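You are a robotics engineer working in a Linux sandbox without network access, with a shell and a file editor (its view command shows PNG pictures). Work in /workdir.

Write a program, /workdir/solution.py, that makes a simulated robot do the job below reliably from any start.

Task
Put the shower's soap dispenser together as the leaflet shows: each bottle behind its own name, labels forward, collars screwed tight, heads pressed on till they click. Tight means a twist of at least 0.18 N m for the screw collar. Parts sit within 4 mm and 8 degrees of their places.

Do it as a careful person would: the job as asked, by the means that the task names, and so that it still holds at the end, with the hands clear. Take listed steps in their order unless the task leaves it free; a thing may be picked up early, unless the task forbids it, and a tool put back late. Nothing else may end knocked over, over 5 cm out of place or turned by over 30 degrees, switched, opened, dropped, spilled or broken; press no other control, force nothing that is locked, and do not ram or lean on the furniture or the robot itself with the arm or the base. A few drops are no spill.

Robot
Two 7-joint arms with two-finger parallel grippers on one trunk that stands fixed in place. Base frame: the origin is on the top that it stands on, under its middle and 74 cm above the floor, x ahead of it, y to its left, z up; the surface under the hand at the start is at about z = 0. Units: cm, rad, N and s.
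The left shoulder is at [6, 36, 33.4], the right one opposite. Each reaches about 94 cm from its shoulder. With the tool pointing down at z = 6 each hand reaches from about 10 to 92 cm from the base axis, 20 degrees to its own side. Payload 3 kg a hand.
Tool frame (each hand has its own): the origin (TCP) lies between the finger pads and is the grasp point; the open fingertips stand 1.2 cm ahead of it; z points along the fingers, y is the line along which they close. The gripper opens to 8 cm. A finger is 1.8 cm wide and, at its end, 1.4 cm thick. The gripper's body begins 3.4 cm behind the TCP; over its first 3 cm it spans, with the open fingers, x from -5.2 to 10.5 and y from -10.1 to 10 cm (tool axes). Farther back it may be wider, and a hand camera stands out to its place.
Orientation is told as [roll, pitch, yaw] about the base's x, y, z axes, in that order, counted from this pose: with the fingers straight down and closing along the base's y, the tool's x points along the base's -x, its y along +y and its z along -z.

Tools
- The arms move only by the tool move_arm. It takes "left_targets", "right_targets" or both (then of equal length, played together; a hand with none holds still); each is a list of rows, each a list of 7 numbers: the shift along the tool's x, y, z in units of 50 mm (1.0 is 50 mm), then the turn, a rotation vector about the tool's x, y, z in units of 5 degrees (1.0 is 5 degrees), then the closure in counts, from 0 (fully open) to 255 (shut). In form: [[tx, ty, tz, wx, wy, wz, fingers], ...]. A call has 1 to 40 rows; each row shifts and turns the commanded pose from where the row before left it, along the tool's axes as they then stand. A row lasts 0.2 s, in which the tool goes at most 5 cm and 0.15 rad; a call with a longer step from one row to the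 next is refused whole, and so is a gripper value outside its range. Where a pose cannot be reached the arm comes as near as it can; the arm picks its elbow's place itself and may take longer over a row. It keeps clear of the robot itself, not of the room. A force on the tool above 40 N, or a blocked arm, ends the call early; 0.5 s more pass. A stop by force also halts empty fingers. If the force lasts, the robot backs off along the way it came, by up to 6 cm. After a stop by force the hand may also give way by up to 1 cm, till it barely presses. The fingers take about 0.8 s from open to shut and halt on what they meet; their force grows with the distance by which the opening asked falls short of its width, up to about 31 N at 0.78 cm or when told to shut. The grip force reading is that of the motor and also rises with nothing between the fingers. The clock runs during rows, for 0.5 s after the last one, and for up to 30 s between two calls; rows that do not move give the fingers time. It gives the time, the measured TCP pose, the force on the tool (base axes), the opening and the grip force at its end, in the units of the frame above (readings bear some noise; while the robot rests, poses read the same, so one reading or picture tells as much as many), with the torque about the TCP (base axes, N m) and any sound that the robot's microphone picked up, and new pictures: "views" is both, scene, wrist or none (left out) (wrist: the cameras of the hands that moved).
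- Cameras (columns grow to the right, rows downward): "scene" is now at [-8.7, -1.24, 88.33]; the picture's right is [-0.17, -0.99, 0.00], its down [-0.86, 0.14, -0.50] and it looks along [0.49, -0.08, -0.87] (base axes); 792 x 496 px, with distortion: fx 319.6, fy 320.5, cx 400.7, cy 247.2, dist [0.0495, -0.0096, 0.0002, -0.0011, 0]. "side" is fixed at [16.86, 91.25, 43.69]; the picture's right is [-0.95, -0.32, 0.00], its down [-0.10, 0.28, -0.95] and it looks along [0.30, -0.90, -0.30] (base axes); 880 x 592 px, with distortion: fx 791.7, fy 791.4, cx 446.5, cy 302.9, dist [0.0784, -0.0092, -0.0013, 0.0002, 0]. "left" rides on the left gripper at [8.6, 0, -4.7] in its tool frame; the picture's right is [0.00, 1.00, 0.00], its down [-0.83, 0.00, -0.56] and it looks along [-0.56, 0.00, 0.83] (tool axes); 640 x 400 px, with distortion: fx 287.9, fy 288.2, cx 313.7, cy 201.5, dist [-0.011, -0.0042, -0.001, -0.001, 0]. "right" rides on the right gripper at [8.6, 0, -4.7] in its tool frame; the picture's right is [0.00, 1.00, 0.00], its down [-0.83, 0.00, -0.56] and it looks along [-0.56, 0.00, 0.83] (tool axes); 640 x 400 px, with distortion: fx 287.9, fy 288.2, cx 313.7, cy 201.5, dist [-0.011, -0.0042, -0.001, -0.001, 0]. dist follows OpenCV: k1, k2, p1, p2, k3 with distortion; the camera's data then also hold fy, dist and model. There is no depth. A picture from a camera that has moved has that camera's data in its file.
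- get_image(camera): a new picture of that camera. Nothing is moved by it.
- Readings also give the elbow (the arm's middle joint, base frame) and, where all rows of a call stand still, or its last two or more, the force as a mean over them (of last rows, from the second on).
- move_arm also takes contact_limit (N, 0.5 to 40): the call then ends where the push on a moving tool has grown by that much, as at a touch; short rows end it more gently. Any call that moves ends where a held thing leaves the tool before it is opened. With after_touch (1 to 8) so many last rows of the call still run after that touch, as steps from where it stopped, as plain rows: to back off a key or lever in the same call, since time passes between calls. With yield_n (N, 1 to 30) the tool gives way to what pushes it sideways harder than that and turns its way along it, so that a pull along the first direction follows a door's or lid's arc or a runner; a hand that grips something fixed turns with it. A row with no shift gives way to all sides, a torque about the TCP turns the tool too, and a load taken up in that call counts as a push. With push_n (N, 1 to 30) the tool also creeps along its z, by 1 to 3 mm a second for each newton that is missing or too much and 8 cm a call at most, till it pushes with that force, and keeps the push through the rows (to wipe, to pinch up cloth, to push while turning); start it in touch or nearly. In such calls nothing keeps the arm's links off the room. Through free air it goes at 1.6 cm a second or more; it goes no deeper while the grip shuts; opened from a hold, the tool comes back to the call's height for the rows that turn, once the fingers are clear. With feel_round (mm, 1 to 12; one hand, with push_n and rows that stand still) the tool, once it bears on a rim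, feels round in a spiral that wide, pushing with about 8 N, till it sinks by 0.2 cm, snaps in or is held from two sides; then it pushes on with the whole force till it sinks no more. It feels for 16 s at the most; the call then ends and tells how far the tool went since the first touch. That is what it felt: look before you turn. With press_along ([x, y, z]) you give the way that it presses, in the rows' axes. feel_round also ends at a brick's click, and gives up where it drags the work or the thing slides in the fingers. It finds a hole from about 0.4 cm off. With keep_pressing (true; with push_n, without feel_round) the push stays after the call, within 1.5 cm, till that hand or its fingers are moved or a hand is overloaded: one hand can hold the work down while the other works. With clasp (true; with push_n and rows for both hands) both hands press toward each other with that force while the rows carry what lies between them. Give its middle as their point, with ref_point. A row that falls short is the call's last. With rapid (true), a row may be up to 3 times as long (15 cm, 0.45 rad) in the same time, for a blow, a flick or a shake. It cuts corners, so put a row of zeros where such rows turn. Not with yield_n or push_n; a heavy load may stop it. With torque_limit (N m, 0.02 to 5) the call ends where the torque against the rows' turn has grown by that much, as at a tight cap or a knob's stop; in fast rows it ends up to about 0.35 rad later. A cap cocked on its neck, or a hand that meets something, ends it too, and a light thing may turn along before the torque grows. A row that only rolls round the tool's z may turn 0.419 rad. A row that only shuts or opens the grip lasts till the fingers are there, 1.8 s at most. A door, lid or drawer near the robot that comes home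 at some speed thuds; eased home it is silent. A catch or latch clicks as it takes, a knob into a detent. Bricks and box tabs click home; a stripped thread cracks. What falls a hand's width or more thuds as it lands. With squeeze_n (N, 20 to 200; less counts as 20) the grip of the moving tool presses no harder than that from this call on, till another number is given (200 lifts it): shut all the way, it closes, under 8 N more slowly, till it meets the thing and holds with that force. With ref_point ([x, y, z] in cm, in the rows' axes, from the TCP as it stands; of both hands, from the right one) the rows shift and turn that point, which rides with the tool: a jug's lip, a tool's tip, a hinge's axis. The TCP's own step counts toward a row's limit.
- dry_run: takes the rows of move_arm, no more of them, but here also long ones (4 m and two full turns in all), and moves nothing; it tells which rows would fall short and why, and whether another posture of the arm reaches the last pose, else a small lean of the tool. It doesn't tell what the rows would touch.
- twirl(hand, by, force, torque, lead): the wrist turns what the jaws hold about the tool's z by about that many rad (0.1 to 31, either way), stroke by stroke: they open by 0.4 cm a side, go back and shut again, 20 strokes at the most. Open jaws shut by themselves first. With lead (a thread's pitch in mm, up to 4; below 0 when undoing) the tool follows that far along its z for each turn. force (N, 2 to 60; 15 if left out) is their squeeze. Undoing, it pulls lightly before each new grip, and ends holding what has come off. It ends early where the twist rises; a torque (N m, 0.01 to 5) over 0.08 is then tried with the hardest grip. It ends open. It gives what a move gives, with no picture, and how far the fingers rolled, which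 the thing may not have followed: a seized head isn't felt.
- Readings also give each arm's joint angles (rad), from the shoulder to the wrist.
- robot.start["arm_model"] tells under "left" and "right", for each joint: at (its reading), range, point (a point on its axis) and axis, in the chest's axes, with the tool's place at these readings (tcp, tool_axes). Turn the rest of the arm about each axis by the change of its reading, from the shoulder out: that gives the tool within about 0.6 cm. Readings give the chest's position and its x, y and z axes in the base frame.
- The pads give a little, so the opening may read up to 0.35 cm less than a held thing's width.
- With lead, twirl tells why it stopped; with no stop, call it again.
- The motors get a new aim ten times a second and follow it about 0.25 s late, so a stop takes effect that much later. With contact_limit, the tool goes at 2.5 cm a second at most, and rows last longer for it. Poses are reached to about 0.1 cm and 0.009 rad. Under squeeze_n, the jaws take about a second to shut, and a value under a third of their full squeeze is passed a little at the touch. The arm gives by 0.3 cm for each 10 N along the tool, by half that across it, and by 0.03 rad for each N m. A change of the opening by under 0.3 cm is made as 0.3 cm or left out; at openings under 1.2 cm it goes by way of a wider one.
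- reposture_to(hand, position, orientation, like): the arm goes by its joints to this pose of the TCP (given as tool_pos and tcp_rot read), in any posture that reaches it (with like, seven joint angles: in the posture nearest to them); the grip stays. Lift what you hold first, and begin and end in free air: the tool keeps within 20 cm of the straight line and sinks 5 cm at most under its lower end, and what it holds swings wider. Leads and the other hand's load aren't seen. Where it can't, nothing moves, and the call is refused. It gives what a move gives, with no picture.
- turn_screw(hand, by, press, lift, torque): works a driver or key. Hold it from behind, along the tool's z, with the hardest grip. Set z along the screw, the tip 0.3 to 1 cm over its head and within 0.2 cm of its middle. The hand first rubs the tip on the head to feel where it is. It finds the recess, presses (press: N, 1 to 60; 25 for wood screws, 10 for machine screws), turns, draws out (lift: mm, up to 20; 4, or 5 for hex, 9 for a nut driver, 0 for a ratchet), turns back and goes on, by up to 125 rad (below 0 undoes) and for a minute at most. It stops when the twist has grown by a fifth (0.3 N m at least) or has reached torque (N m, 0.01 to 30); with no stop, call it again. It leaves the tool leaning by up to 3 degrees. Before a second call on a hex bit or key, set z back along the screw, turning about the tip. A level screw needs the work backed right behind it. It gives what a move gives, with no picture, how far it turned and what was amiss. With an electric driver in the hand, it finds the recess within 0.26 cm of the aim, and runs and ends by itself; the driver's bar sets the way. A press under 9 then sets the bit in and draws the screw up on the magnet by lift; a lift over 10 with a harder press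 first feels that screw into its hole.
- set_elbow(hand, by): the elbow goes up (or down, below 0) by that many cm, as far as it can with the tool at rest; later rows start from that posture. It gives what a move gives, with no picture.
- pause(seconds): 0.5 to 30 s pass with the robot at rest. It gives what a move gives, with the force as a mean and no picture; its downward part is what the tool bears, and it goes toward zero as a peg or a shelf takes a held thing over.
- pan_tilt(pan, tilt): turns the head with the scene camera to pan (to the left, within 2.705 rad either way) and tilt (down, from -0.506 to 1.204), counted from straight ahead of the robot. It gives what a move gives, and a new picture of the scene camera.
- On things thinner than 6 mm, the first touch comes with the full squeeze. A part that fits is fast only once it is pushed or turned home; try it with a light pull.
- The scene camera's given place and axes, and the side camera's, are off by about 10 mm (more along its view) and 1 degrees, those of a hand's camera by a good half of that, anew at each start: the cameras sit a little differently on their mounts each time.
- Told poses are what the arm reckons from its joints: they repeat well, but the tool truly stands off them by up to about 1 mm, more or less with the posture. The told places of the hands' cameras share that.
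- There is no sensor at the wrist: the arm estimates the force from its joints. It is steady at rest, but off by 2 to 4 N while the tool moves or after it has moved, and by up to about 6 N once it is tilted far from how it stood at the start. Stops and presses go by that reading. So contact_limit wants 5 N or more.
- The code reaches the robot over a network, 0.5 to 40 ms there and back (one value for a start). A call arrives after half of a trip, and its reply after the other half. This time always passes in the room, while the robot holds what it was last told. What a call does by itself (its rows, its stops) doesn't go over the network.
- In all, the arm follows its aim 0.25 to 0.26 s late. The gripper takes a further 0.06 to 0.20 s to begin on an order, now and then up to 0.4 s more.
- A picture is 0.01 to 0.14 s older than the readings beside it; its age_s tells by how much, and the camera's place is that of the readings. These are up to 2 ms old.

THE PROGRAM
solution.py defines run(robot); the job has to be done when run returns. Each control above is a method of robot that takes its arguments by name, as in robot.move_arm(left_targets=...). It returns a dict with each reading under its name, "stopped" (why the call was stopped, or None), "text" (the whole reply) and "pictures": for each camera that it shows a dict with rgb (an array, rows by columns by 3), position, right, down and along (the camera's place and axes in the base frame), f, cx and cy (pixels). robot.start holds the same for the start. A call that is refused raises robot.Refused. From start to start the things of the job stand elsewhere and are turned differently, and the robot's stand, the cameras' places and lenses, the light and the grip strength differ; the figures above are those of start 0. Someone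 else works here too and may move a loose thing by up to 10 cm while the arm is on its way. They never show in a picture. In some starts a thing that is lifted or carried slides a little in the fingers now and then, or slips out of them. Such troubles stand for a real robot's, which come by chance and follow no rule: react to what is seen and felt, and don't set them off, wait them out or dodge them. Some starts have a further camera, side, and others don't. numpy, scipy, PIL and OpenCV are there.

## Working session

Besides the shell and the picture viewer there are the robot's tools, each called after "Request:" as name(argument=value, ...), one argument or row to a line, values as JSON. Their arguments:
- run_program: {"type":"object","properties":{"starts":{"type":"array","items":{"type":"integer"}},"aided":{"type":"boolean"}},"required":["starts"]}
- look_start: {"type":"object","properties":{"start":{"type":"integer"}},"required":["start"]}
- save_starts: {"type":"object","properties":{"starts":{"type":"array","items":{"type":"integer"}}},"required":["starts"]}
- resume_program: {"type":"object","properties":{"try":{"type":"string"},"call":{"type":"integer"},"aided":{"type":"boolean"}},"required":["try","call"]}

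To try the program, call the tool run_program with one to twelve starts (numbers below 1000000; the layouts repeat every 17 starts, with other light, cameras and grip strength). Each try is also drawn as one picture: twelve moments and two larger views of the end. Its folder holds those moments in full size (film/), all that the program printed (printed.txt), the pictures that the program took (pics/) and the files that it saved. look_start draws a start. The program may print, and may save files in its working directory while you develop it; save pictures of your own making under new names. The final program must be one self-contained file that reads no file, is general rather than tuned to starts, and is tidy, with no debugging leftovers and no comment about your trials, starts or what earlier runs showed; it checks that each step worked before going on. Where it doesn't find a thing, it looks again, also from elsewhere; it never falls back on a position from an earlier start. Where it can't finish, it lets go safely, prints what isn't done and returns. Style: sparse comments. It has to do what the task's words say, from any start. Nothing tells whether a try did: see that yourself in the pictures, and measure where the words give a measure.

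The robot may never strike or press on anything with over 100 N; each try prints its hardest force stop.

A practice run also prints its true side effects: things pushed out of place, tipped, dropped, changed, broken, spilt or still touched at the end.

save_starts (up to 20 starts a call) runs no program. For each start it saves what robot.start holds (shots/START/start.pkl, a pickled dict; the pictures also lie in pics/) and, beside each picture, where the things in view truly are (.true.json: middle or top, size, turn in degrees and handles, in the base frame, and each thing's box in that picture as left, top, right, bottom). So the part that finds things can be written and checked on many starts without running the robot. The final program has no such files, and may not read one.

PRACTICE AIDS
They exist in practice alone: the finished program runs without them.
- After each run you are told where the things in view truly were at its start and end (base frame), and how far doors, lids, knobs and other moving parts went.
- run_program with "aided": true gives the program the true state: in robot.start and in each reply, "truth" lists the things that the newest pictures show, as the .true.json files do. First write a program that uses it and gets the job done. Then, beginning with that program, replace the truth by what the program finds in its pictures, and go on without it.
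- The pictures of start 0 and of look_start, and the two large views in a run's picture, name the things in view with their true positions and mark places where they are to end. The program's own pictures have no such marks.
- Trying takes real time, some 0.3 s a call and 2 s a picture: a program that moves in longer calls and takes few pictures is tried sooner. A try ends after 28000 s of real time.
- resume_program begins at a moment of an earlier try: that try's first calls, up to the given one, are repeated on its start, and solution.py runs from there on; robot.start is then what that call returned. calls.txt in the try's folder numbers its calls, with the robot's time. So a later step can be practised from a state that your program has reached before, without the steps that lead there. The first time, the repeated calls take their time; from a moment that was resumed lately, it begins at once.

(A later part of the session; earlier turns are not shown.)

```bash
cd /workdir && wc -l dev/[a-e]_*.py && cat mk.sh && cat dev/e_job.py | sed -n 1,330p
```

```text
  342 dev/a_model.py
  516 dev/b_motion.py
  256 dev/c_vision.py
  275 dev/d_scene.py
  439 dev/e_job.py
 1828 total
#!/bin/bash
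# mk.sh [wrap args] = with logging wrapper; mk.sh final = clean
cd /workdir
cat dev/[a-e]_*.py > solution.py
if [ "$1" != final ]; then printf "\n\nimport sys; sys.path.insert(0,'/workdir/dev')\nimport dbg\nrun = dbg.wrap(globals(), $1)\n" >> solution.py; fi
python -m py_compile solution.py && wc -l solution.py


# ---------------------------------------------------------------- the job

# How far a thing may turn and sag in the fingers, and the turns in which it fits its seat.
SPIN = {"tray": 0.7, "bottle": 0.7, "pump": 0, "collar": 0, "head": 6}
SAG = {"tray": 3.0, "bottle": 0.8, "pump": 0.8, "collar": 0.4, "head": 0.4}
FITS = {"tray": (0, 180), "bottle": (0,), "head": (0,), "pump": ANY_TURN, "collar": ANY_TURN}
RING = np.array([np.zeros(2)] + [frame(yaw=yaw)[:2, 0] for yaw in (0, 180, 60, 240, 120, 300)])
PROBES = np.vstack([0.15 * RING, 0.3 * RING])
TRIES = 4


def level(tool):
    """The level frame at the tool whose y is the fingers' closing line and whose x points to the camera."""
    return frame(*tool[:3, 3], yaw_of(tool @ frame(yaw=90)) + 90)


class Job:
    def __init__(self, robot):
        self.rig = Rig(robot)
        self.scene, self.planner = Scene(self.rig), Planner(self.rig)
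        self.caddy, self.taken_as, self.task = self.scene.caddy, None, "finding the things"

    def persist(self, step, *arguments):
        """Begin a step anew till it has worked."""
        for _ in range(5 * TRIES):
            try:
                self.scene.recover()
                return step(*arguments)
            except Slipped as trouble:
                print(trouble)
                for arm in self.rig.arms:
                    arm.back_off()
        raise Stuck("it fails again and again")

    def take(self, thing, plan):
        arm, scene, lift, fallen = plan.arm, self.scene, LIFT[thing.kind], thing.fallen
        opening = plan.width + widening(thing)

        def tool(height):
            return raised(thing.pose @ plan.grasp, height)

        arm.setbacks.append(tool(0.0))
        arm.travel(arm.aloft(tool(lift), HOVER), plan.posture)
        if not arm.can_reach(tool(lift), tool(0.0)):
            raise Slipped(f"the {arm.name} hand does not reach the {thing.name} that way")
        view = arm.look()
        if not scene.review(view, thing.pose[:3, 3], thing):
            raise Slipped(f"something near the {thing.name} has been moved")
        scene.confirm(thing, view)
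        arm.grip(opening)
        there = arm.approach(tool(lift)) and arm.approach(tool(3.0))
        if there:
            scene.confirm(thing, arm.look())
        if not (there and arm.line(tool(2.6), 1.0) and arm.lower(arm.pose[2, 3] - tool(0.0)[2, 3])):
            raise Slipped(f"the {arm.name} hand met something on its way to the {thing.name}")
        arm.grip(0.0)
        if abs(arm.width - plan.width + 0.1) > 0.35:
            arm.grip(opening)
            raise Slipped(f"the {arm.name} hand missed the {thing.name}")
        closing = arm.pose[:3, 1]
        thing.set(shifted(thing.pose, (arm.pose - tool(0.0))[:3, 3] @ closing * closing), arm)
        arm.load, arm.load_width, self.taken_as = thing, arm.width, thing.place
        arm.setbacks.pop()
        arm.rise(lift, 1.5)
        if fallen:
            arm.rise(np.ptp(thing.skin[:, 2]) / 2, 1.5)
            self.see_hold(arm, arm.look(), swung=True)

    def make_room(self, thing):
        """Set aside what keeps the hands from a thing, or else shove the thing out."""
        other = self.planner.hindrance(thing)
        plan = other and self.planner.plan([other], None)[1]
        if not (plan and np.isfinite(plan.cost)):
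            self.shove(thing)
        self.take(other, plan)
        self.set_down(plan.arm, plan.stop)
        raise Slipped(f"the {other.name} was in the way, and has been set aside")

    def shove(self, thing):
        """Move a thing that no hand can take out into the open, and have it looked for anew."""
        plan = not thing.base and self.planner.shove(thing)
        if plan:
            arm, tool, posture, way = plan
            over = raised(tool, RETREAT)
            arm.setbacks.append(tool)
            arm.grip(0.0)
            arm.travel(arm.aloft(over, HOVER), posture)
            if arm.can_reach(over, tool) and arm.approach(over) and arm.approach(raised(tool, 3.0)):
                if arm.lower(arm.pose[2, 3] - tool[2, 3], 0.3):
                    arm.line(shifted(arm.pose, way), 0.4, contact_limit=2 * TOUCH)
                else:
                    arm.line(shifted(arm.pose, way), 0.25, push_n=8.0, press_along=(-arm.pose[2, :3]).tolist())
                thing.set(shifted(thing.pose, 0.7 * (arm.pose - tool)[:3, 3] * [1, 1, 0]))
                arm.line(shifted(arm.pose, 0.5 * (UP - unit(way))))
            arm.rise(RETREAT)
        self.rig.lose(thing)
        raise Slipped(f"no hand could take the {thing.name} from where it was")

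    def see_hold(self, arm, view, swung=False, borne=False):
        """Find how the thing sits in the fingers: as it was taken, unless it has clearly slid. Tells how far it has tilted."""
        thing, solids, pivot, taken = arm.load, self.rig.solids(arm.load), level(arm.pose), arm.pose @ self.taken_as

        def turned(angle, play, sag):
            guess = pivot @ frame(pitch=angle) @ inv(pivot) @ taken
            return fit(thing, [view], solids, guess, (play, 0.3, play, 0.4, sag, SPIN[thing.kind]), pivot)

        found = firm = turned(0, 0.35, SAG[thing.kind])
        if swung or firm.score < 0.5:
            rivals = [turned(angle, 0.8, 6) for angle in range(-84, 85, 12)]
            best = max(rivals, key=lambda rival: rival.score * rival.seen ** 0.3)
            clearer = best.score > max(firm.score + 0.15, 0.6) and best.score * best.seen > 1.2 * firm.score * firm.seen
            if best.seen > firm.seen / 2 and (clearer or swung and best.score > firm.score + 0.05):
                found = best
        sunk = (taken - found.pose)[2, 3]
        tilt = tilt_of(inv(taken) @ found.pose) * (found is not firm)
        if found.score > 0.4 and not (borne and sunk > 0.1 and tilt < 6):
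            slid = found is not firm or swung or abs(sunk) > 0.25
            thing.set(found.pose if slid or thing.kind == "tray" else raised(found.pose, sunk), arm)
            self.taken_as = thing.place if slid else self.taken_as
        return tilt

    def see_part(self, part, view):
        """Find where a part on the caddy stands within its play."""
        found = fit(part, [view], self.rig.solids(part), part.pose, (0.25, 0.25, 0, 0, 0, 0))
        if found.score > 0.45 and found.seen > 10:
            part.set(found.pose, part.base)

    def peek(self, arm, tool, part):
        """A pose beside this one from which the camera looks down on a part, past the fingers and what they hold."""
        asides = [UP + reach * frame(yaw=yaw)[:3, 0] for reach in (1.5, 3.0, 4.5, 6.0) for yaw in ROUND]
        poses, top = np.array([shifted(tool, aside) for aside in asides]), carry(part.pose, part.skin[part.skin[:, 2] > 1])
        eyes = (poses @ MOUNT)[:, :3, 3]
        costs = 0.02 * np.linalg.norm(asides, axis=1) + 0.05 * np.linalg.norm((eyes - top.mean(0))[:, :2], axis=1)
        costs += np.minimum(arm.chain.solve(poses, arm.joints)[1], 50) / 20
        costs += 9 * (arm.hand_gaps(poses, arm.width, self.rig.solids(arm.load), True) < 0.8)
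        for i, (T, eye) in enumerate(zip(poses, eyes)):
            blinds = [(block, T) for block in fingers(arm.width)] + [(block, T @ arm.load.place) for block in arm.load.shape]
            off_picture = unit(top - eye) @ (T @ MOUNT)[:3, 2] < 0.86
            costs[i] += (hidden(top, eye, blinds, 0.35) | off_picture).mean()
        return poses[costs.argmin()]

    def bring(self, arm, seats, base, under):
        """Bring the held thing over the easiest of these seats, and say where that is as the hand's camera sees it."""
        thing, entry, solids = arm.load, ENTRY[arm.load.kind] if base else 3.5, self.rig.solids(arm.load)
        rise, (seats, extra) = max(entry, RETREAT), map(np.array, zip(*seats))
        goals = base.pose @ seats if base else seats
        tools = goals @ inv(thing.place)
        costs, postures = arm.rate(tools, arm.load_width + RELEASE, solids, rise, HOVER, least=0.1)
        for i in np.flatnonzero(np.isfinite(costs)) if base else ():
            costs[i] += 3 * hidden(carry(goals[i], thing.skin)[::3], (raised(tools[i], entry) @ MOUNT)[:3, 3], solids).mean() ** 2
        best = (costs + extra + 0.12 * np.abs(postures - arm.joints).sum(1)).argmin()
        if not np.isfinite(costs[best]):
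            raise Slipped(f"the {arm.name} hand cannot bring the {thing.name} to its place")
        arm.setbacks.append(tools[best])
        arm.travel(arm.aloft(raised(tools[best], rise), HOVER), postures[best])
        goal = goals[best]
        for stage, height in enumerate((rise, entry, entry)[:3 if base else 2]):
            view = arm.look()
            if self.see_hold(arm, view) > (6 if base else 20):
                raise Slipped(f"the {thing.name} has tilted in the fingers")
            if not self.scene.review(view, goal[:3, 3], self.caddy):
                raise Slipped(f"something near the place of the {thing.name} has been moved")
            if base:
                self.scene.confirm(base, view, 0.15)
                goal = base.pose @ seats[best]
            for part in under:
                self.see_part(part, view)
                goal = centred(goal, part.pose)
            tool = raised(goal, height) @ inv(thing.place)
            if not arm.approach(self.peek(arm, tool, under[-1]) if stage == 1 and under and thing.kind == "head" else tool):
                raise Slipped(f"the {thing.name} met something over its place")
        return goal

    def seat(self, arm, goal, slack):
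        """Lower the held thing; where it rests on a rim, lift it a little and try beside. The pose at which it went in."""
        thing, heights = arm.load, []
        for aside in PROBES:
            there = shifted(goal, level(arm.pose)[:3, :2] @ aside)
            height = thing.pose[2, 3] - goal[2, 3]
            if heights:
                arm.line(raised(there, height) @ inv(thing.place), 1.0)
            if height < 1.8 or arm.lower(height - 1.2):
                arm.lower(thing.pose[2, 3] - goal[2, 3] + slack / 2, 0.2)
            if thing.kind == "head" and thing.pose[2, 3] < goal[2, 3] + slack:
                return there
            tilted = self.see_hold(arm, arm.look(), borne=True) > 6
            height, ends = thing.pose[2, 3] - goal[2, 3], (carry(thing.pose, thing.skin) - carry(goal, thing.skin))[:, 2]
            heights.append(height)
            lowest = height < max(heights) - 0.12 or len(heights) > len(RING) and height < min(heights) + 0.06
            if height < (max(slack, 0.35) if lowest else slack) and np.abs(ends).max() < slack + 0.3:
                return there
            arm.rise(0.8, 1.0)
            if tilted:
                break
        raise Slipped(f"the {thing.name} does not go into its place")

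    def press(self, arm, clicks):
        """Push a head down till one more click is heard. One that has not entered does not give at all."""
        rest, top, force = arm.read("contact_force")[2], arm.pose[2, 3], 0.0
        for _ in range(10):
            gives = arm.pose[2, 3] < top - 0.06
            if self.rig.clicks > clicks or force > (29 if gives else 13) or arm.load.pose[2, 3] < HEAD_END - 0.5:
                break
            arm.push(0.25)
            force = arm.read("contact_force")[2] - rest
        arm.push(-GIVE * force)
        return self.rig.clicks > clicks

    def clings(self, arm):
        """Lift a head off its pump; True, and down again, if the bottle has come up with it."""
        bottle = min(self.scene.bottles.values(), key=lambda bottle: apart(bottle.pose, arm.load.pose)[0])
        arm.rise(max(HEAD_START + 2.0 - arm.load.pose[2, 3], 0.0), 1.0)
        view, solids = arm.look(), self.rig.solids(*[thing for thing in self.rig.things if thing.base is self.caddy])
        up, down = (fit(bottle, [view], solids, raised(bottle.pose, z), (0.2, 0.2, z / 3, 1, 1, 1)) for z in (2.0, 0.0))
        if up.score < max(down.score + 0.05, 0.45) or up.pose[2, 3] < BOTTLE_Z + 0.7:
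            return False
        arm.lower(2.4, 0.2)
        return True

    def put(self, arm, seats, base=None, under=()):
        """Let go of the held thing at one of the seats. Gives a view of it there, or None if it is still held."""
        thing, clicks, goal = arm.load, self.rig.clicks, None
        snaps = base and thing.kind == "head"
        try:
            self.scene.recover()
            goal = self.bring(arm, seats, base, under)
            if snaps:
                self.seat(arm, raised(goal, HEAD_START - HEAD_END), 0.13)
                if not self.press(arm, clicks):
                    raise Slipped("a head does not click")
            elif base:
                goal = self.seat(arm, goal, 0.25)
            else:
                arm.lower(thing.pose[2, 3] - goal[2, 3] + 0.35, 0.25)
                goal = raised(goal, (thing.pose - goal)[2, 3])
        except Slipped as trouble:
            if not arm.load:
                raise
            print(trouble)
            if not (snaps and goal is not None and self.clings(arm)):
                arm.back_off()
                self.see_hold(arm, arm.look())
                return None
            if not self.press(arm, clicks):
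                self.release(arm, goal, base)
                raise Stuck("a head has jammed") from trouble
        arm.setbacks.pop()
        return self.release(arm, goal, base)

    def release(self, arm, goal, base):
        """Let go, come up and look. A thing that has come up on a finger is gripped again."""
        thing, hold, arm.load = arm.load, arm.load.place, None
        thing.set(goal, base)
        arm.grip(arm.load_width + RELEASE)
        arm.rise(RETREAT)
        view, solids = arm.look(), self.rig.solids(thing)
        down, up = (fit(thing, [view], solids, pose, (0.6, 0.6, 0.3, 1, 1, 1)) for pose in (goal, arm.pose @ hold))
        if up.score > max(down.score + 0.25, 0.55):
            arm.grip(0.0)
            if abs(arm.width - arm.load_width) < 0.3:
                arm.load, thing.base, thing.place = thing, arm, hold
                return None
            arm.grip(arm.load_width + RELEASE)
        return view

    def set_down(self, arm, stop=None):
        """Put the held thing on a free spot, as upright as it can be, or a pump in a free hole of its stand."""
        thing, stand = arm.load, self.scene.stand
        taken = [pump.place[0, 3] for pump in self.scene.pumps if pump.base is stand]
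        holes = [(hole @ frame(yaw=yaw), 0.0) for hole in HOLES for yaw in ANY_TURN if all(abs(hole[0, 3] - x) > 2 for x in taken)]
        if thing.kind == "pump" and self.put(arm, holes, stand):
            return
        for _ in range(TRIES):
            rests = self.planner.rests(thing, stop)
            view = rests and self.put(arm, rests)
            if view:
                break
        else:
            raise Stuck(f"the {thing.name} cannot be put down")
        if tilt_of(thing.pose) > 1 or thing.pose[2, 3] > 0.5:
            arm.setbacks.append(raised(arm.pose, -RETREAT))
            self.rig.lose(thing)
        else:
            thing.set(raised(thing.pose, -thing.pose[2, 3]))
            self.scene.confirm(thing, view)

    def inspect(self, part, view):
        """How a part that has been let go is seen to sit."""
        solids, spin = self.rig.solids(part), SPIN[part.kind] * 2
        held = fit(part, [view], solids, part.pose, (0.2, 0.2, 0.05, 0.5, 0.5, spin))
        free = fit(part, [view], solids, part.pose, (0.5, 0.5, 1.0, 4, 4, spin))
        return free if free.score > held.score + 0.15 else held

    def mount(self, things, seat, under):
        """Put one of these like things at its seat on the caddy, and give it back."""
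        goal, loose = self.caddy.pose @ seat, [thing for thing in things if thing.base is not self.caddy]
        loose = [thing for thing in loose if apart(thing.pose, goal)[0] < 3] or loose
        known = not things[0].colour or self.scene.face(things[0])
        thing, plan = self.planner.plan(loose, goal if known else None)
        arm, thing.haunts = plan.arm, [thing.pose, goal]
        tries = plan.direct * (1 if thing.kind == "head" or thing.fallen else TRIES)
        if not np.isfinite(plan.cost):
            self.make_room(thing)
        self.take(thing, plan)
        seats = [(seat @ frame(yaw=yaw), 0.0) for yaw in FITS[thing.kind]]
        for _ in range(tries):
            view = self.put(arm, seats, self.caddy, under)
            if view:
                break
        else:
            self.set_down(arm, plan.stop)
            raise Slipped(f"the {thing.name} has been put down, to be taken anew")
        found = self.inspect(thing, view)
        off = (found.pose - thing.pose)[:3, 3]
        if thing.kind == "head":
            self.straighten(arm, thing, found)
        elif found.score < 0.25 or max(np.hypot(*off[:2]), off[2]) > 0.6 or tilt_of(found.pose) > 7:
            thing.set(found.pose) if found.score > 0.45 else self.rig.lose(thing)
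            raise Slipped(f"the {thing.name} does not sit in its place")
        return thing

    def straighten(self, arm, head, found):
        """Turn a head that sits askew, with the hand that has just let go of it."""
        askew = yaw_of(inv(head.pose) @ found.pose)
        if found.score > 0.5 and abs(askew) > 4.5 and arm.lower(RETREAT):
            arm.grip(0.0)
            arm.line(head.pose @ frame(yaw=-askew) @ inv(head.pose) @ arm.pose, torque_limit=0.2)
            arm.grip(arm.load_width + RELEASE)
```

```bash
cd /workdir && sed -n 330,440p dev/e_job.py && cat dev/a_model.py
```

```text
            arm.grip(arm.load_width + RELEASE)
            arm.rise(RETREAT)

    def grip_collar(self, collar):
        """Set a hand round a collar, along its axis, with room for the wrist to turn."""
        tools, plans = np.array([pointing(*collar.pose[:2, 3], COLLAR_START + 2.3, yaw) for yaw in ANY_TURN]), []
        for arm in self.rig.arms:
            costs, postures = arm.rate(tools, 4.6, self.rig.solids(collar), RETREAT, HOVER, least=0.1)
            costs = costs + 0.3 * np.abs(postures[:, 6] + 0.8) + 0.1 * np.abs(postures - arm.joints).sum(1)
            plans.append((costs.min(), arm, tools[costs.argmin()], postures[costs.argmin()]))
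        cost, arm, tool, posture = min(plans, key=lambda plan: plan[0])
        if not np.isfinite(cost):
            raise Stuck("no hand reaches the collar from above")
        arm.setbacks.append(tool)
        arm.travel(raised(tool, RETREAT), posture)
        arm.grip(4.6)
        for _ in range(2):
            view = arm.look()
            self.scene.confirm(self.caddy, view, 0.15)
            self.see_part(collar, view)
            tool = centred(tool, collar.pose)
            there = arm.approach(raised(tool, 3.5))
        if not (there and arm.lower(arm.pose[2, 3] - tool[2, 3])):
            raise Slipped(f"the {arm.name} hand met something on its way to the collar")
        arm.setbacks.pop()
        return arm

    def twirl(self, arm, by, **options):
        reply = self.rig.call("twirl", hand=arm.name, by=by, lead=10 * THREAD_LEAD * np.sign(by), force=20, **options)
        arm.closure = int(255 * (1 - arm.width / 8))
        return abs(reply["fingers rolled"]), "twist" in str(reply["stopped"])

    def screw(self, collar):
        arm, rolled = self.grip_collar(collar), 0.0
        for by, torque in [(21.0, 0.25)] + 4 * [(3.0, 0.25)] + 4 * [(3.0, 0.21)]:
            if arm.pose[2, 3] < COLLAR_END + 2.3:
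                arm.rise(COLLAR_END + 2.4 - arm.pose[2, 3])
            more, tight = self.twirl(arm, by, torque=torque)
            rolled += more
            if tight:
                break
        collar.set(raised(collar.pose, COLLAR_END - collar.pose[2, 3]), self.caddy)
        arm.rise(RETREAT)
        down = self.inspect(collar, arm.look()).pose[2, 3] < COLLAR_END + 0.45
        if tight and not down and rolled < 15 and arm.lower(RETREAT):
            self.twirl(arm, -rolled - 2)
            arm.grip(4.6)
            collar.set(raised(collar.pose, COLLAR_START - COLLAR_END), self.caddy)
        if not (tight and (down or rolled > 15)):
            raise Slipped("a collar is not down and tight")

    def fit_on(self, things, x, y, z, *under):
        self.task = f"putting the {things[0].name} in its place, and what comes after it"
        return self.persist(self.mount, things, frame(x, y, z), under)

    def fit_bottles(self):
        """Stand each bottle behind its name, and once more if its front is then seen to be bare."""
        scene = self.scene
        bottles = [scene.bottles[colour] for colour in scene.order]
        for _ in range(TRIES):
            for bottle, well in zip(bottles, WELLS):
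                if bottle.base is not self.caddy:
                    self.fit_on([bottle], *well, BOTTLE_Z)
            views = scene.front_view(self.caddy.pose @ frame(y=WELLS[0][1] - 2.5, z=7.4), 19.0)
            wrong = [bottle for bottle in bottles if scene.label_scores(bottle, views)[0] < 0.3]
            if not wrong:
                return bottles
            for bottle in wrong:
                scene.faced.discard(bottle)
                bottle.set(bottle.pose)
        raise Stuck("a label does not face forward")

    def run(self):
        scene = self.scene
        views = scene.survey()
        self.persist(lambda: [scene.face(bottle, views) for bottle in scene.bottles.values()])
        self.fit_on([scene.tray], 0.0, SLOT_Y, TRAY_Z)
        bottles = self.fit_bottles()
        pumps = [self.fit_on(scene.pumps, *well, PUMP_Z, bottle) for well, bottle in zip(WELLS, bottles)]
        for well, bottle, pump in zip(WELLS, bottles, pumps):
            collar = self.fit_on(scene.collars, *well, COLLAR_START, bottle)
            self.task = "screwing the collars tight, and what comes after it"
            self.persist(self.screw, collar)
            pump.set(centred(pump.pose, collar.pose), collar)
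            pump.shape = pump.shape[3:]  # the collar covers the rest
        for well, pump in zip(WELLS, pumps):
            self.fit_on(scene.heads, *well, HEAD_END, pump.base, pump)

    def leave(self):
        """Let go of what is still held, and take the hands away."""
        for arm in self.rig.arms:
            for step in (self.set_down, self.lay_down, Arm.back_off, Arm.park):
                try:
                    if arm.load or step in (Arm.back_off, Arm.park):
                        step(arm)
                except (Stuck, Slipped, self.rig.robot.Refused) as trouble:
                    print(trouble)

    def lay_down(self, arm):
        arm.lower(arm.load.floor(arm.load.pose) + 1.0)
        self.release(arm, arm.load.pose, None)


def run(robot):
    job = Job(robot)
    try:
        job.run()
    except (Stuck, Slipped, robot.Refused) as trouble:
        print(f"Not done: {job.task}; {trouble}")
    job.leave()
"""Puts the shower's soap dispenser together: tray, bottles, dip pumps, collars, heads."""
from collections import namedtuple
from functools import cache
from itertools import permutations, product

import cv2
import numpy as np
from scipy.ndimage import maximum_filter
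from scipy.spatial.transform import Rotation

# ---------------------------------------------------------------- poses (cm, degrees)

DOWN = np.diag([-1.0, 1.0, -1.0, 1.0])
UP = np.array([0.0, 0.0, 1.0])


def frame(x=0.0, y=0.0, z=0.0, yaw=0.0, pitch=0.0, roll=0.0):
    T = np.eye(4)
    T[:3, :3] = Rotation.from_euler("xyz", [roll, pitch, yaw], degrees=True).as_matrix()
    T[:3, 3] = x, y, z
    return T


def pointing(x, y, z, yaw=0.0, lean=0.0):
    """Tool pose with the fingers down, leaning about their closing line away from the camera."""
    return frame(x, y, z, yaw) @ DOWN @ frame(pitch=lean)


def twist(v):
    T = np.eye(4)
    T[:3, :3] = Rotation.from_rotvec(v[3:]).as_matrix()
    T[:3, 3] = v[:3]
    return T


def shifted(T, by):
    T = np.array(T)
    T[..., :3, 3] += by
    return T


def raised(T, dz):
    return shifted(T, dz * UP)


def centred(T, on):
    return shifted(T, (on - T)[:3, 3] * [1, 1, 0])


def carry(T, points):
    return points @ T[:3, :3].T + T[:3, 3]


def carry_all(poses, points):
    return np.asarray(points) @ poses[:, :3, :3].transpose(0, 2, 1) + poses[:, None, :3, 3]


def inv(T):
    return np.linalg.inv(T)


def yaw_of(T):
    return np.degrees(np.arctan2(T[1, 0], T[0, 0]))


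def tilt_of(T):
    return np.degrees(np.arccos(np.clip(T[2, 2], -1, 1)))


def on_side(T):
    return abs(T[2, 2]) < 0.45


def apart(A, B):
    """Distance and angle between two poses."""
    turn = Rotation.from_matrix(A[:3, :3].T @ B[:3, :3]).magnitude()
    return np.linalg.norm(A[:3, 3] - B[:3, 3]), np.degrees(turn)


def between(A, B, step):
    distance, angle = apart(A, B)
    parts = np.linspace(0, 1, max(int(np.ceil(max(distance / step, angle / 7.0))), 1) + 1)
    turn = Rotation.from_matrix(A[:3, :3].T @ B[:3, :3]).as_rotvec()
    return np.array([shifted(A @ twist(np.r_[0, 0, 0, f * turn]), f * (B - A)[:3, 3]) for f in parts])


def unit(v):
    return v / np.maximum(np.linalg.norm(v, axis=-1, keepdims=True), 1e-9)


# ---------------------------------------------------------------- shapes

# A tint weighs the logs of red, green, blue, the least and the most of them, so that a shape stands out.
PALE, DULL, BLACK = (0, 0, 0, 1.0, -0.6), (0, 0, 0, -1.0, 0.6), (0, 0, 0, 0.45, -1.0)
DARK, WOOD = (-0.33, -0.34, -0.33, 0, 0), (0, 2.3, -1.8, 0, 0)
COLOURS = {"green": (-0.7, 1.0, -0.3, 0, 0), "orange": (0.7, 0, -0.7, 0, 0), "blue": (-0.8, 0, 0.8, 0, 0)}


class Block:
    """A box with rounded upright edges and bevelled faces, or with no height a mark on a face.

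    It shows only within that range, and if lying is given, only when the thing does or does not lie on its side."""

    def __init__(self, sx, sy, z0, z1, tint=None, x=0.0, y=0.0, radius=0.0, bevel=0.0, base=None, within=99.0, lying=None):
        self.half = np.array([sx, sy, z1 - z0]) / 2
        self.pose = (np.eye(4) if base is None else base) @ frame(x, y, (z0 + z1) / 2)
        self.radius, self.tint, self.solid, self.within, self.lying = radius, tint, z1 > z0, within, lying
        angles = np.radians(np.arange(5.625, 360, 11.25))
        rim = np.c_[np.cos(angles), np.sin(angles)]
        rings = []
        for inset, z in ((bevel, self.half[2]), (0.0, self.half[2] - bevel)):
            r = max(radius - inset, 0.0)
            ring = np.sign(rim) * (self.half[:2] - inset - r) + r * rim
            rings += [np.c_[ring, np.full(len(ring), side * z)] for side in (1, -1)]
        self.corners = carry(self.pose, np.unique(np.vstack(rings).round(4), axis=0))
        self.tips = carry(self.pose, self.half * (UP[None] if radius > 0.5 else list(product((1, -1), (1, -1), [1]))))

    def distance(self, T, points):
        d = np.abs(carry(inv(T @ self.pose), points)) - self.half
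        x, y = d[..., 0] + self.radius, d[..., 1] + self.radius
        flat = np.hypot(np.maximum(x, 0), np.maximum(y, 0)) + np.minimum(np.maximum(x, y), 0) - self.radius
        z = d[..., 2]
        return np.hypot(np.maximum(flat, 0), np.maximum(z, 0)) + np.minimum(np.maximum(flat, z), 0)

    def hides(self, T, points, eye, margin):
        back, rays = inv(T @ self.pose), unit(eye - points)
        start, way = carry(back, points), rays @ back[:3, :3].T + 1e-9
        a, b = (-self.half - margin - start) / way, (self.half + margin - start) / way
        enter, leave = np.maximum(np.minimum(a, b).max(1), 0.45 + margin), np.maximum(a, b).min(1)
        hit = (enter < leave) & (enter < np.linalg.norm(eye - points, axis=1))
        if self.radius > 0.4 and hit.any():
            along = np.linspace(enter[hit], leave[hit], 7)[..., None]
            hit[hit] = self.distance(T, points[hit] + along * rays[hit]).min(0) < margin
        return hit

    def skin(self, step=1.5):
        axes = [np.linspace(-h, h, int(np.ceil(2 * h / step)) + 1) for h in self.half]
        grid = np.stack(np.meshgrid(*axes), -1).reshape(-1, 3)
        return carry(self.pose, grid[(np.abs(grid) > self.half - 1e-6).any(1)])


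def disc(diameter, z0, z1, tint=None, **more):
    return Block(diameter, diameter, z0, z1, tint, radius=diameter / 2, **more)


def bottle_shape(tint):
    return [Block(5.0, 5.0, 0.0, 10.4, tint, radius=0.35, bevel=0.25), disc(2.36, 10.4, 12.2, tint),
            disc(1.7, 12.2, 12.2, DARK)]


def label_shape(tint):
    return [Block(3.92, 5.16, 0.0, 0.0, (*np.negative(tint[:3]), 0.3, 0), base=frame(y=-2.5, z=6.38, roll=90))]


# Each thing's front is its -y side.
WELLS = [(-7.8, 2.81), (0.0, 2.81), (7.8, 2.81)]
SLOT_Y = -3.42
BOARD, UNDERSIDE, SPOUT = frame(y=-9.2, z=0.1, roll=60), frame(roll=180), frame(z=1.68, roll=90)
SHAPES = {
    "caddy": [Block(24.0, 13.0, 0.0, 3.6, PALE, radius=0.33, bevel=0.12), Block(20.2, 4.03, 3.55, 3.55, DARK, y=SLOT_Y)]
    + [Block(5.15, 5.15, 3.5, 3.5, DARK, x, y) for x, y in WELLS],
    "tray": [Block(20.0, 3.8, 0.0, 2.1, BLACK, radius=0.4, bevel=0.13), Block(19.5, 3.3, 2.05, 2.05, DARK, within=17.0)],
    "pump": [disc(0.55, -10.8, -3.0, PALE), disc(1.4, -2.6, 0.0, PALE), disc(2.3, 0.0, 0.2, PALE),
             disc(1.28, 0.2, 1.3, PALE), disc(1.12, 1.3, 3.25, PALE), disc(0.62, 3.25, 4.0, PALE)],
    "collar": [disc(3.35, 0.0, 1.9, PALE, lying=True), disc(3.32, 1.9, 1.9, PALE, lying=False),
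               disc(1.4, 1.9, 1.9, DULL, lying=False), disc(3.32, 0.0, 0.0, PALE, base=UNDERSIDE, lying=False),
               disc(2.65, 0.0, 0.0, DULL, base=UNDERSIDE, lying=False)],
    "head": [disc(2.16, 0.0, 2.11, BLACK, bevel=0.08), disc(0.6, 0.9, 3.45, BLACK, base=SPOUT),
             disc(0.6, -0.1, 0.69, BLACK, base=SPOUT @ frame(z=3.45, roll=55))],
    "stand": [Block(20.0, 4.4, 11.4, 12.2, WOOD), Block(20.0, 8.0, 0.0, 1.0, WOOD),
              Block(1.0, 4.4, 1.0, 11.4, x=-9.5), Block(1.0, 4.4, 1.0, 11.4, x=9.5)],
    "leaflet": [Block(42.0, 30.2, -0.3, 0.3, PALE, y=15.1, base=BOARD), Block(42.0, 19.3, 0.0, 0.4),
                Block(34.0, 9.0, 0.0, 16.0, y=4.8)],
}
TILTS = {"bottle": (0, 25, 45, 68, 90, 110), "pump": (40, 65, 85, 105), "tray": (0, 90, 180),
         "collar": (0, 45, 90, 110, 180, 225), "head": (0, 180)}
CADDY_TOP, HOLES = 3.6, [frame(x, 0.0, 12.2) for x in (-6.0, 0.0, 6.0)]
TRAY_Z, BOTTLE_Z, PUMP_Z = 2.8, 1.0, 13.2
COLLAR_START, COLLAR_END, THREAD_LEAD = 12.7, 11.75, 0.3
HEAD_START, HEAD_END = 17.0, 16.45

TABLE = (-4.0, 77.0, -62.0, 58.0)
FIXTURES = [disc(9.6, 0, 8), Block(22, 6, 7, 11, x=-3.5), Block(14, 6, 11, 95, x=-5)]
WALL = Block(20, 400, 0, 200, x=10)
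for side in (36, -36):
    FIXTURES += [disc(14, 0, 12, x=6, y=side), disc(12.6, 12, 39, x=6, y=side), Block(20, 19.5, 0, 2.5, x=-2, y=side),
                 Block(16, 16, 0, 12, x=-2, y=side)]

PALM = [Block(5.6, 20.2, -10.5, -3.5), Block(2.6, 4.4, -9.0, -3.9, x=-3.9), Block(3.8, 3.6, -7.6, -3.4, x=8.7),
        Block(5.0, 2.0, -10.5, -6.0, x=5.0), Block(2.0, 7.0, -13.5, -10.5, y=7.0), Block(2.0, 7.0, -13.5, -10.5, y=-7.0)]
PALM_SKIN = np.vstack([block.skin(1.4) for block in PALM])


def fingers(width):
    return [Block(sx, sy, z0, z1, y=side * (width / 2 + gap + sy / 2)) for side in (1, -1)
            for sx, sy, gap, z0, z1 in ((1.8, 1.45, 0.0, -0.9, 1.2), (2.1, 2.0, 0.5, -3.5, -0.9))]


class Thing:
    """A thing rides with its base (the caddy, the stand or an arm), if it has one. With no pose, it is lost."""

    def __init__(self, kind, colour=None):
        self.kind, self.colour, self.base, self.place, self.haunts = kind, colour, None, None, []
        self.shape = {"bottle": bottle_shape, "label": label_shape}[kind](COLOURS[colour]) if colour else SHAPES[kind]
        self.name = f"{colour} {kind}" if colour else kind
        self.corners = np.vstack([block.corners for block in self.shape])
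        self.skin = np.vstack([block.skin() for block in self.shape if block.solid] or [self.corners])

    @property
    def pose(self):
        if self.base is None or self.place is None:
            return self.place
        return None if self.base.pose is None else self.base.pose @ self.place

    @property
    def fallen(self):
        return bool(tilt_of(self.pose) > 12)

    def set(self, pose, base=None):
        self.base, self.place = base, pose if base is None else inv(base.pose) @ pose

    def pivot(self, pose):
        """A level frame to turn the thing about."""
        return frame(*(carry(pose, self.shape[0].pose[:3, 3]) if tilt_of(pose) > 1 else pose[:3, 3]))

    def floor(self, pose):
        return carry(pose, self.corners)[:, 2].min()

    def resting(self, turn):
        """Its pose when it touches the table at the origin, turned so."""
        middle = (self.corners.min(0) + self.corners.max(0)) / 2
        return shifted(turn, -carry(turn, middle) * [1, 1, 0] - self.floor(turn) * UP)

    def lies(self):
        """The ways in which it may come to rest on the table, or lean on something."""
        turns = [frame(roll=tilt) for tilt in TILTS.get(self.kind, [0])]
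        turns += [frame(pitch=side * 90) @ frame(yaw=side * 11) for side in (1, -1) if self.kind == "head"]
        return [self.resting(turn) for turn in turns]

    def solids(self):
        pose = self.pose
        return [] if pose is None else [(block, pose) for block in self.shape if block.solid]


def clearance(points, radii, solids):
    """The least gap between each set of balls (sets, balls, 3) and the solids."""
    least = np.full(len(points), 99.0)
    low, high = points.min(1) - 12, points.max(1) + 12
    for block, T in solids:
        corners = carry(T, block.corners)
        near = ((low < corners.max(0)) & (high > corners.min(0))).all(1)
        if near.any():
            least[near] = np.minimum(least[near], (block.distance(T, points[near]) - radii).min(1))
    return least


def hidden(points, eye, solids, margin=0.1):
    out = np.zeros(len(points), bool)
    for block, T in solids:
        out |= block.hides(T, points, eye, margin)
    return out


# ---------------------------------------------------------------- kinematics

class Chain:
    """An arm's joints, from the robot's own arm model."""

    def __init__(self, start, name):
        model = start["arm_model"][name]
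        chest = np.eye(4)
        chest[:3, :3], chest[:3, 3] = np.array(start["chest axes"]).T, start["chest position"]
        self.at = np.array(model["at"])
        self.low, self.high = np.array(model["range"]).T
        self.points = carry(chest, np.array(model["point"]))
        self.axes = unit(np.array(model["axis"]) @ chest[:3, :3].T)
        self.tool = np.eye(4)
        self.tool[:3, :3] = Rotation.from_matrix(np.array(model["tool_axes"]).T).as_matrix()
        self.tool[:3, 3] = model["tcp"]
        self.tool = chest @ self.tool
        self.cross = np.cross(self.axes[:, None], np.eye(3)).transpose(0, 2, 1)

    def forward(self, q):
        turn = (q - self.at)[..., None, None]
        spins = np.eye(3) + np.sin(turn) * self.cross + (1 - np.cos(turn)) * (self.cross @ self.cross)
        R, t = np.broadcast_to(np.eye(3), (len(q), 3, 3)), np.zeros((len(q), 3))
        points, axes = [], []
        for j in range(7):
            points.append(R @ self.points[j] + t)
            axes.append(R @ self.axes[j])
            R = R @ spins[:, j]
            t = points[-1] - R @ self.points[j]
        tool = np.tile(np.eye(4), (len(q), 1, 1))
        tool[:, :3, :3], tool[:, :3, 3] = R @ self.tool[:3, :3], R @ self.tool[:3, 3] + t
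        return np.stack(points, 1), np.stack(axes, 1), tool

    def guess(self, goals, swivel=0.0, wrist=0.0):
        way = goals[:, :3, 3] - 12 * goals[:, :3, 2] - self.points[0]
        q = np.tile([0.0, 0.2, swivel, 2.7 if wrist else 2.2, wrist, 0.3 if wrist else 0.85, 0.0], (len(goals), 1))
        q[:, 0] = np.arctan2(way[:, 1], way[:, 0]) * np.sign(self.axes[0, 2]) - swivel
        _, axes, tool = self.forward(q)
        have, want = tool[:, :3, 1], goals[:, :3, 1]
        roll = np.arctan2((np.cross(have, want) * axes[:, 6]).sum(1), (have * want).sum(1))
        middle = (self.low[6] + self.high[6]) / 2
        q[:, 6] = middle + (roll - middle + np.pi) % (2 * np.pi) - np.pi
        return q

    def solve(self, goals, seed, rounds=24):
        """Postures near the seed that reach the goals, and their strain (infinite if out of reach)."""
        q = np.array(np.broadcast_to(seed, (len(goals), 7)))
        ease = np.array([0.0, 0.0, 0.4, 0.0, 0.3, 0.0, 0.0])
        for _ in range(rounds):
            points, axes, tool = self.forward(q)
            turn = Rotation.from_matrix(goals[:, :3, :3] @ tool[:, :3, :3].transpose(0, 2, 1)).as_rotvec()
            error = np.c_[goals[:, :3, 3] - tool[:, :3, 3], 30 * turn]
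            J = np.concatenate([np.cross(axes, tool[:, None, :3, 3] - points), 30 * axes], 2)
            over = q - np.clip(q, self.low + 0.22, self.high - 0.22)
            stiff = 12.0 * (over != 0)
            H = J @ J.transpose(0, 2, 1) + (ease + stiff + 1.5)[..., None] * np.eye(7)
            step = np.linalg.solve(H, J @ error[..., None] - (ease * q + stiff * over)[..., None])[..., 0]
            q = q + step / np.maximum(1, np.abs(step).max(1, keepdims=True) / 0.35)
        spare = np.minimum(q - self.low, self.high - q).min(1)
        strain = 0.5 * (q[:, 2] ** 2 + q[:, 4] ** 2) + 40 * np.maximum(0.3 - spare, 0) ** 2
        strain += 6 * np.maximum(0.95 - q[:, 3], 0) + 25 * np.clip(0.4 - q[:, 5], 0, 0.6) ** 2
        good = (np.linalg.norm(error, axis=1) < 0.25) & (spare > 0.05) & (q[:, 3] > 0.62)
        return q, np.where(good, strain, np.inf)

    def balls(self, q, whole=False):
        """Balls that cover the arm from the elbow to the hand's flange, or else the whole of it."""
        p, a, tool = self.forward(q)
        tcp, along = tool[:, :3, 3], tool[:, :3, 2]
        shoulder, elbow, wrist = p[:, 1], p[:, 3], p[:, 5]
        fore = a[:, 4] * np.sign(((wrist - elbow) * a[:, 4]).sum(1, keepdims=True))
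        balls = [(tcp - d * along, r) for d, r in ((14.0, 5.0), (18.0, 5.0), (22.0, 5.0), (25.5, 4.8))]
        balls += [(carry_all(tool, [[x, y, -13.5]])[:, 0], 3.0) for x, y in ((-4.4, 4.4), (-4.4, -4.4))]
        balls += [(wrist - d * fore + s * a[:, 5], 5.2) for d, s in ((0, 0), (0, 6.5), (0, -6.5), (8, 4), (8, -4))]
        balls += [(wrist - d * fore, 6.5) for d in (15, 22, 29)] + [(elbow + s * a[:, 3], 6.2) for s in (5, -5)]
        if whole:
            balls += [(shoulder + s * a[:, 1] - d * UP, 6.0) for s, d in ((7, 0), (-7, 0), (4, 8), (-4, 8))]
            balls += [(shoulder + f * (elbow - shoulder), 7.5) for f in (0.25, 0.5, 0.75)]
            balls += [(carry_all(tool, [spot])[:, 0], 4.5) for spot in ((0, 7.3, -7), (0, -7.3, -7), (7.3, 0, -6), (0, 0, -3))]
        return np.stack([b[0] for b in balls], 1), np.array([b[1] for b in balls])
```

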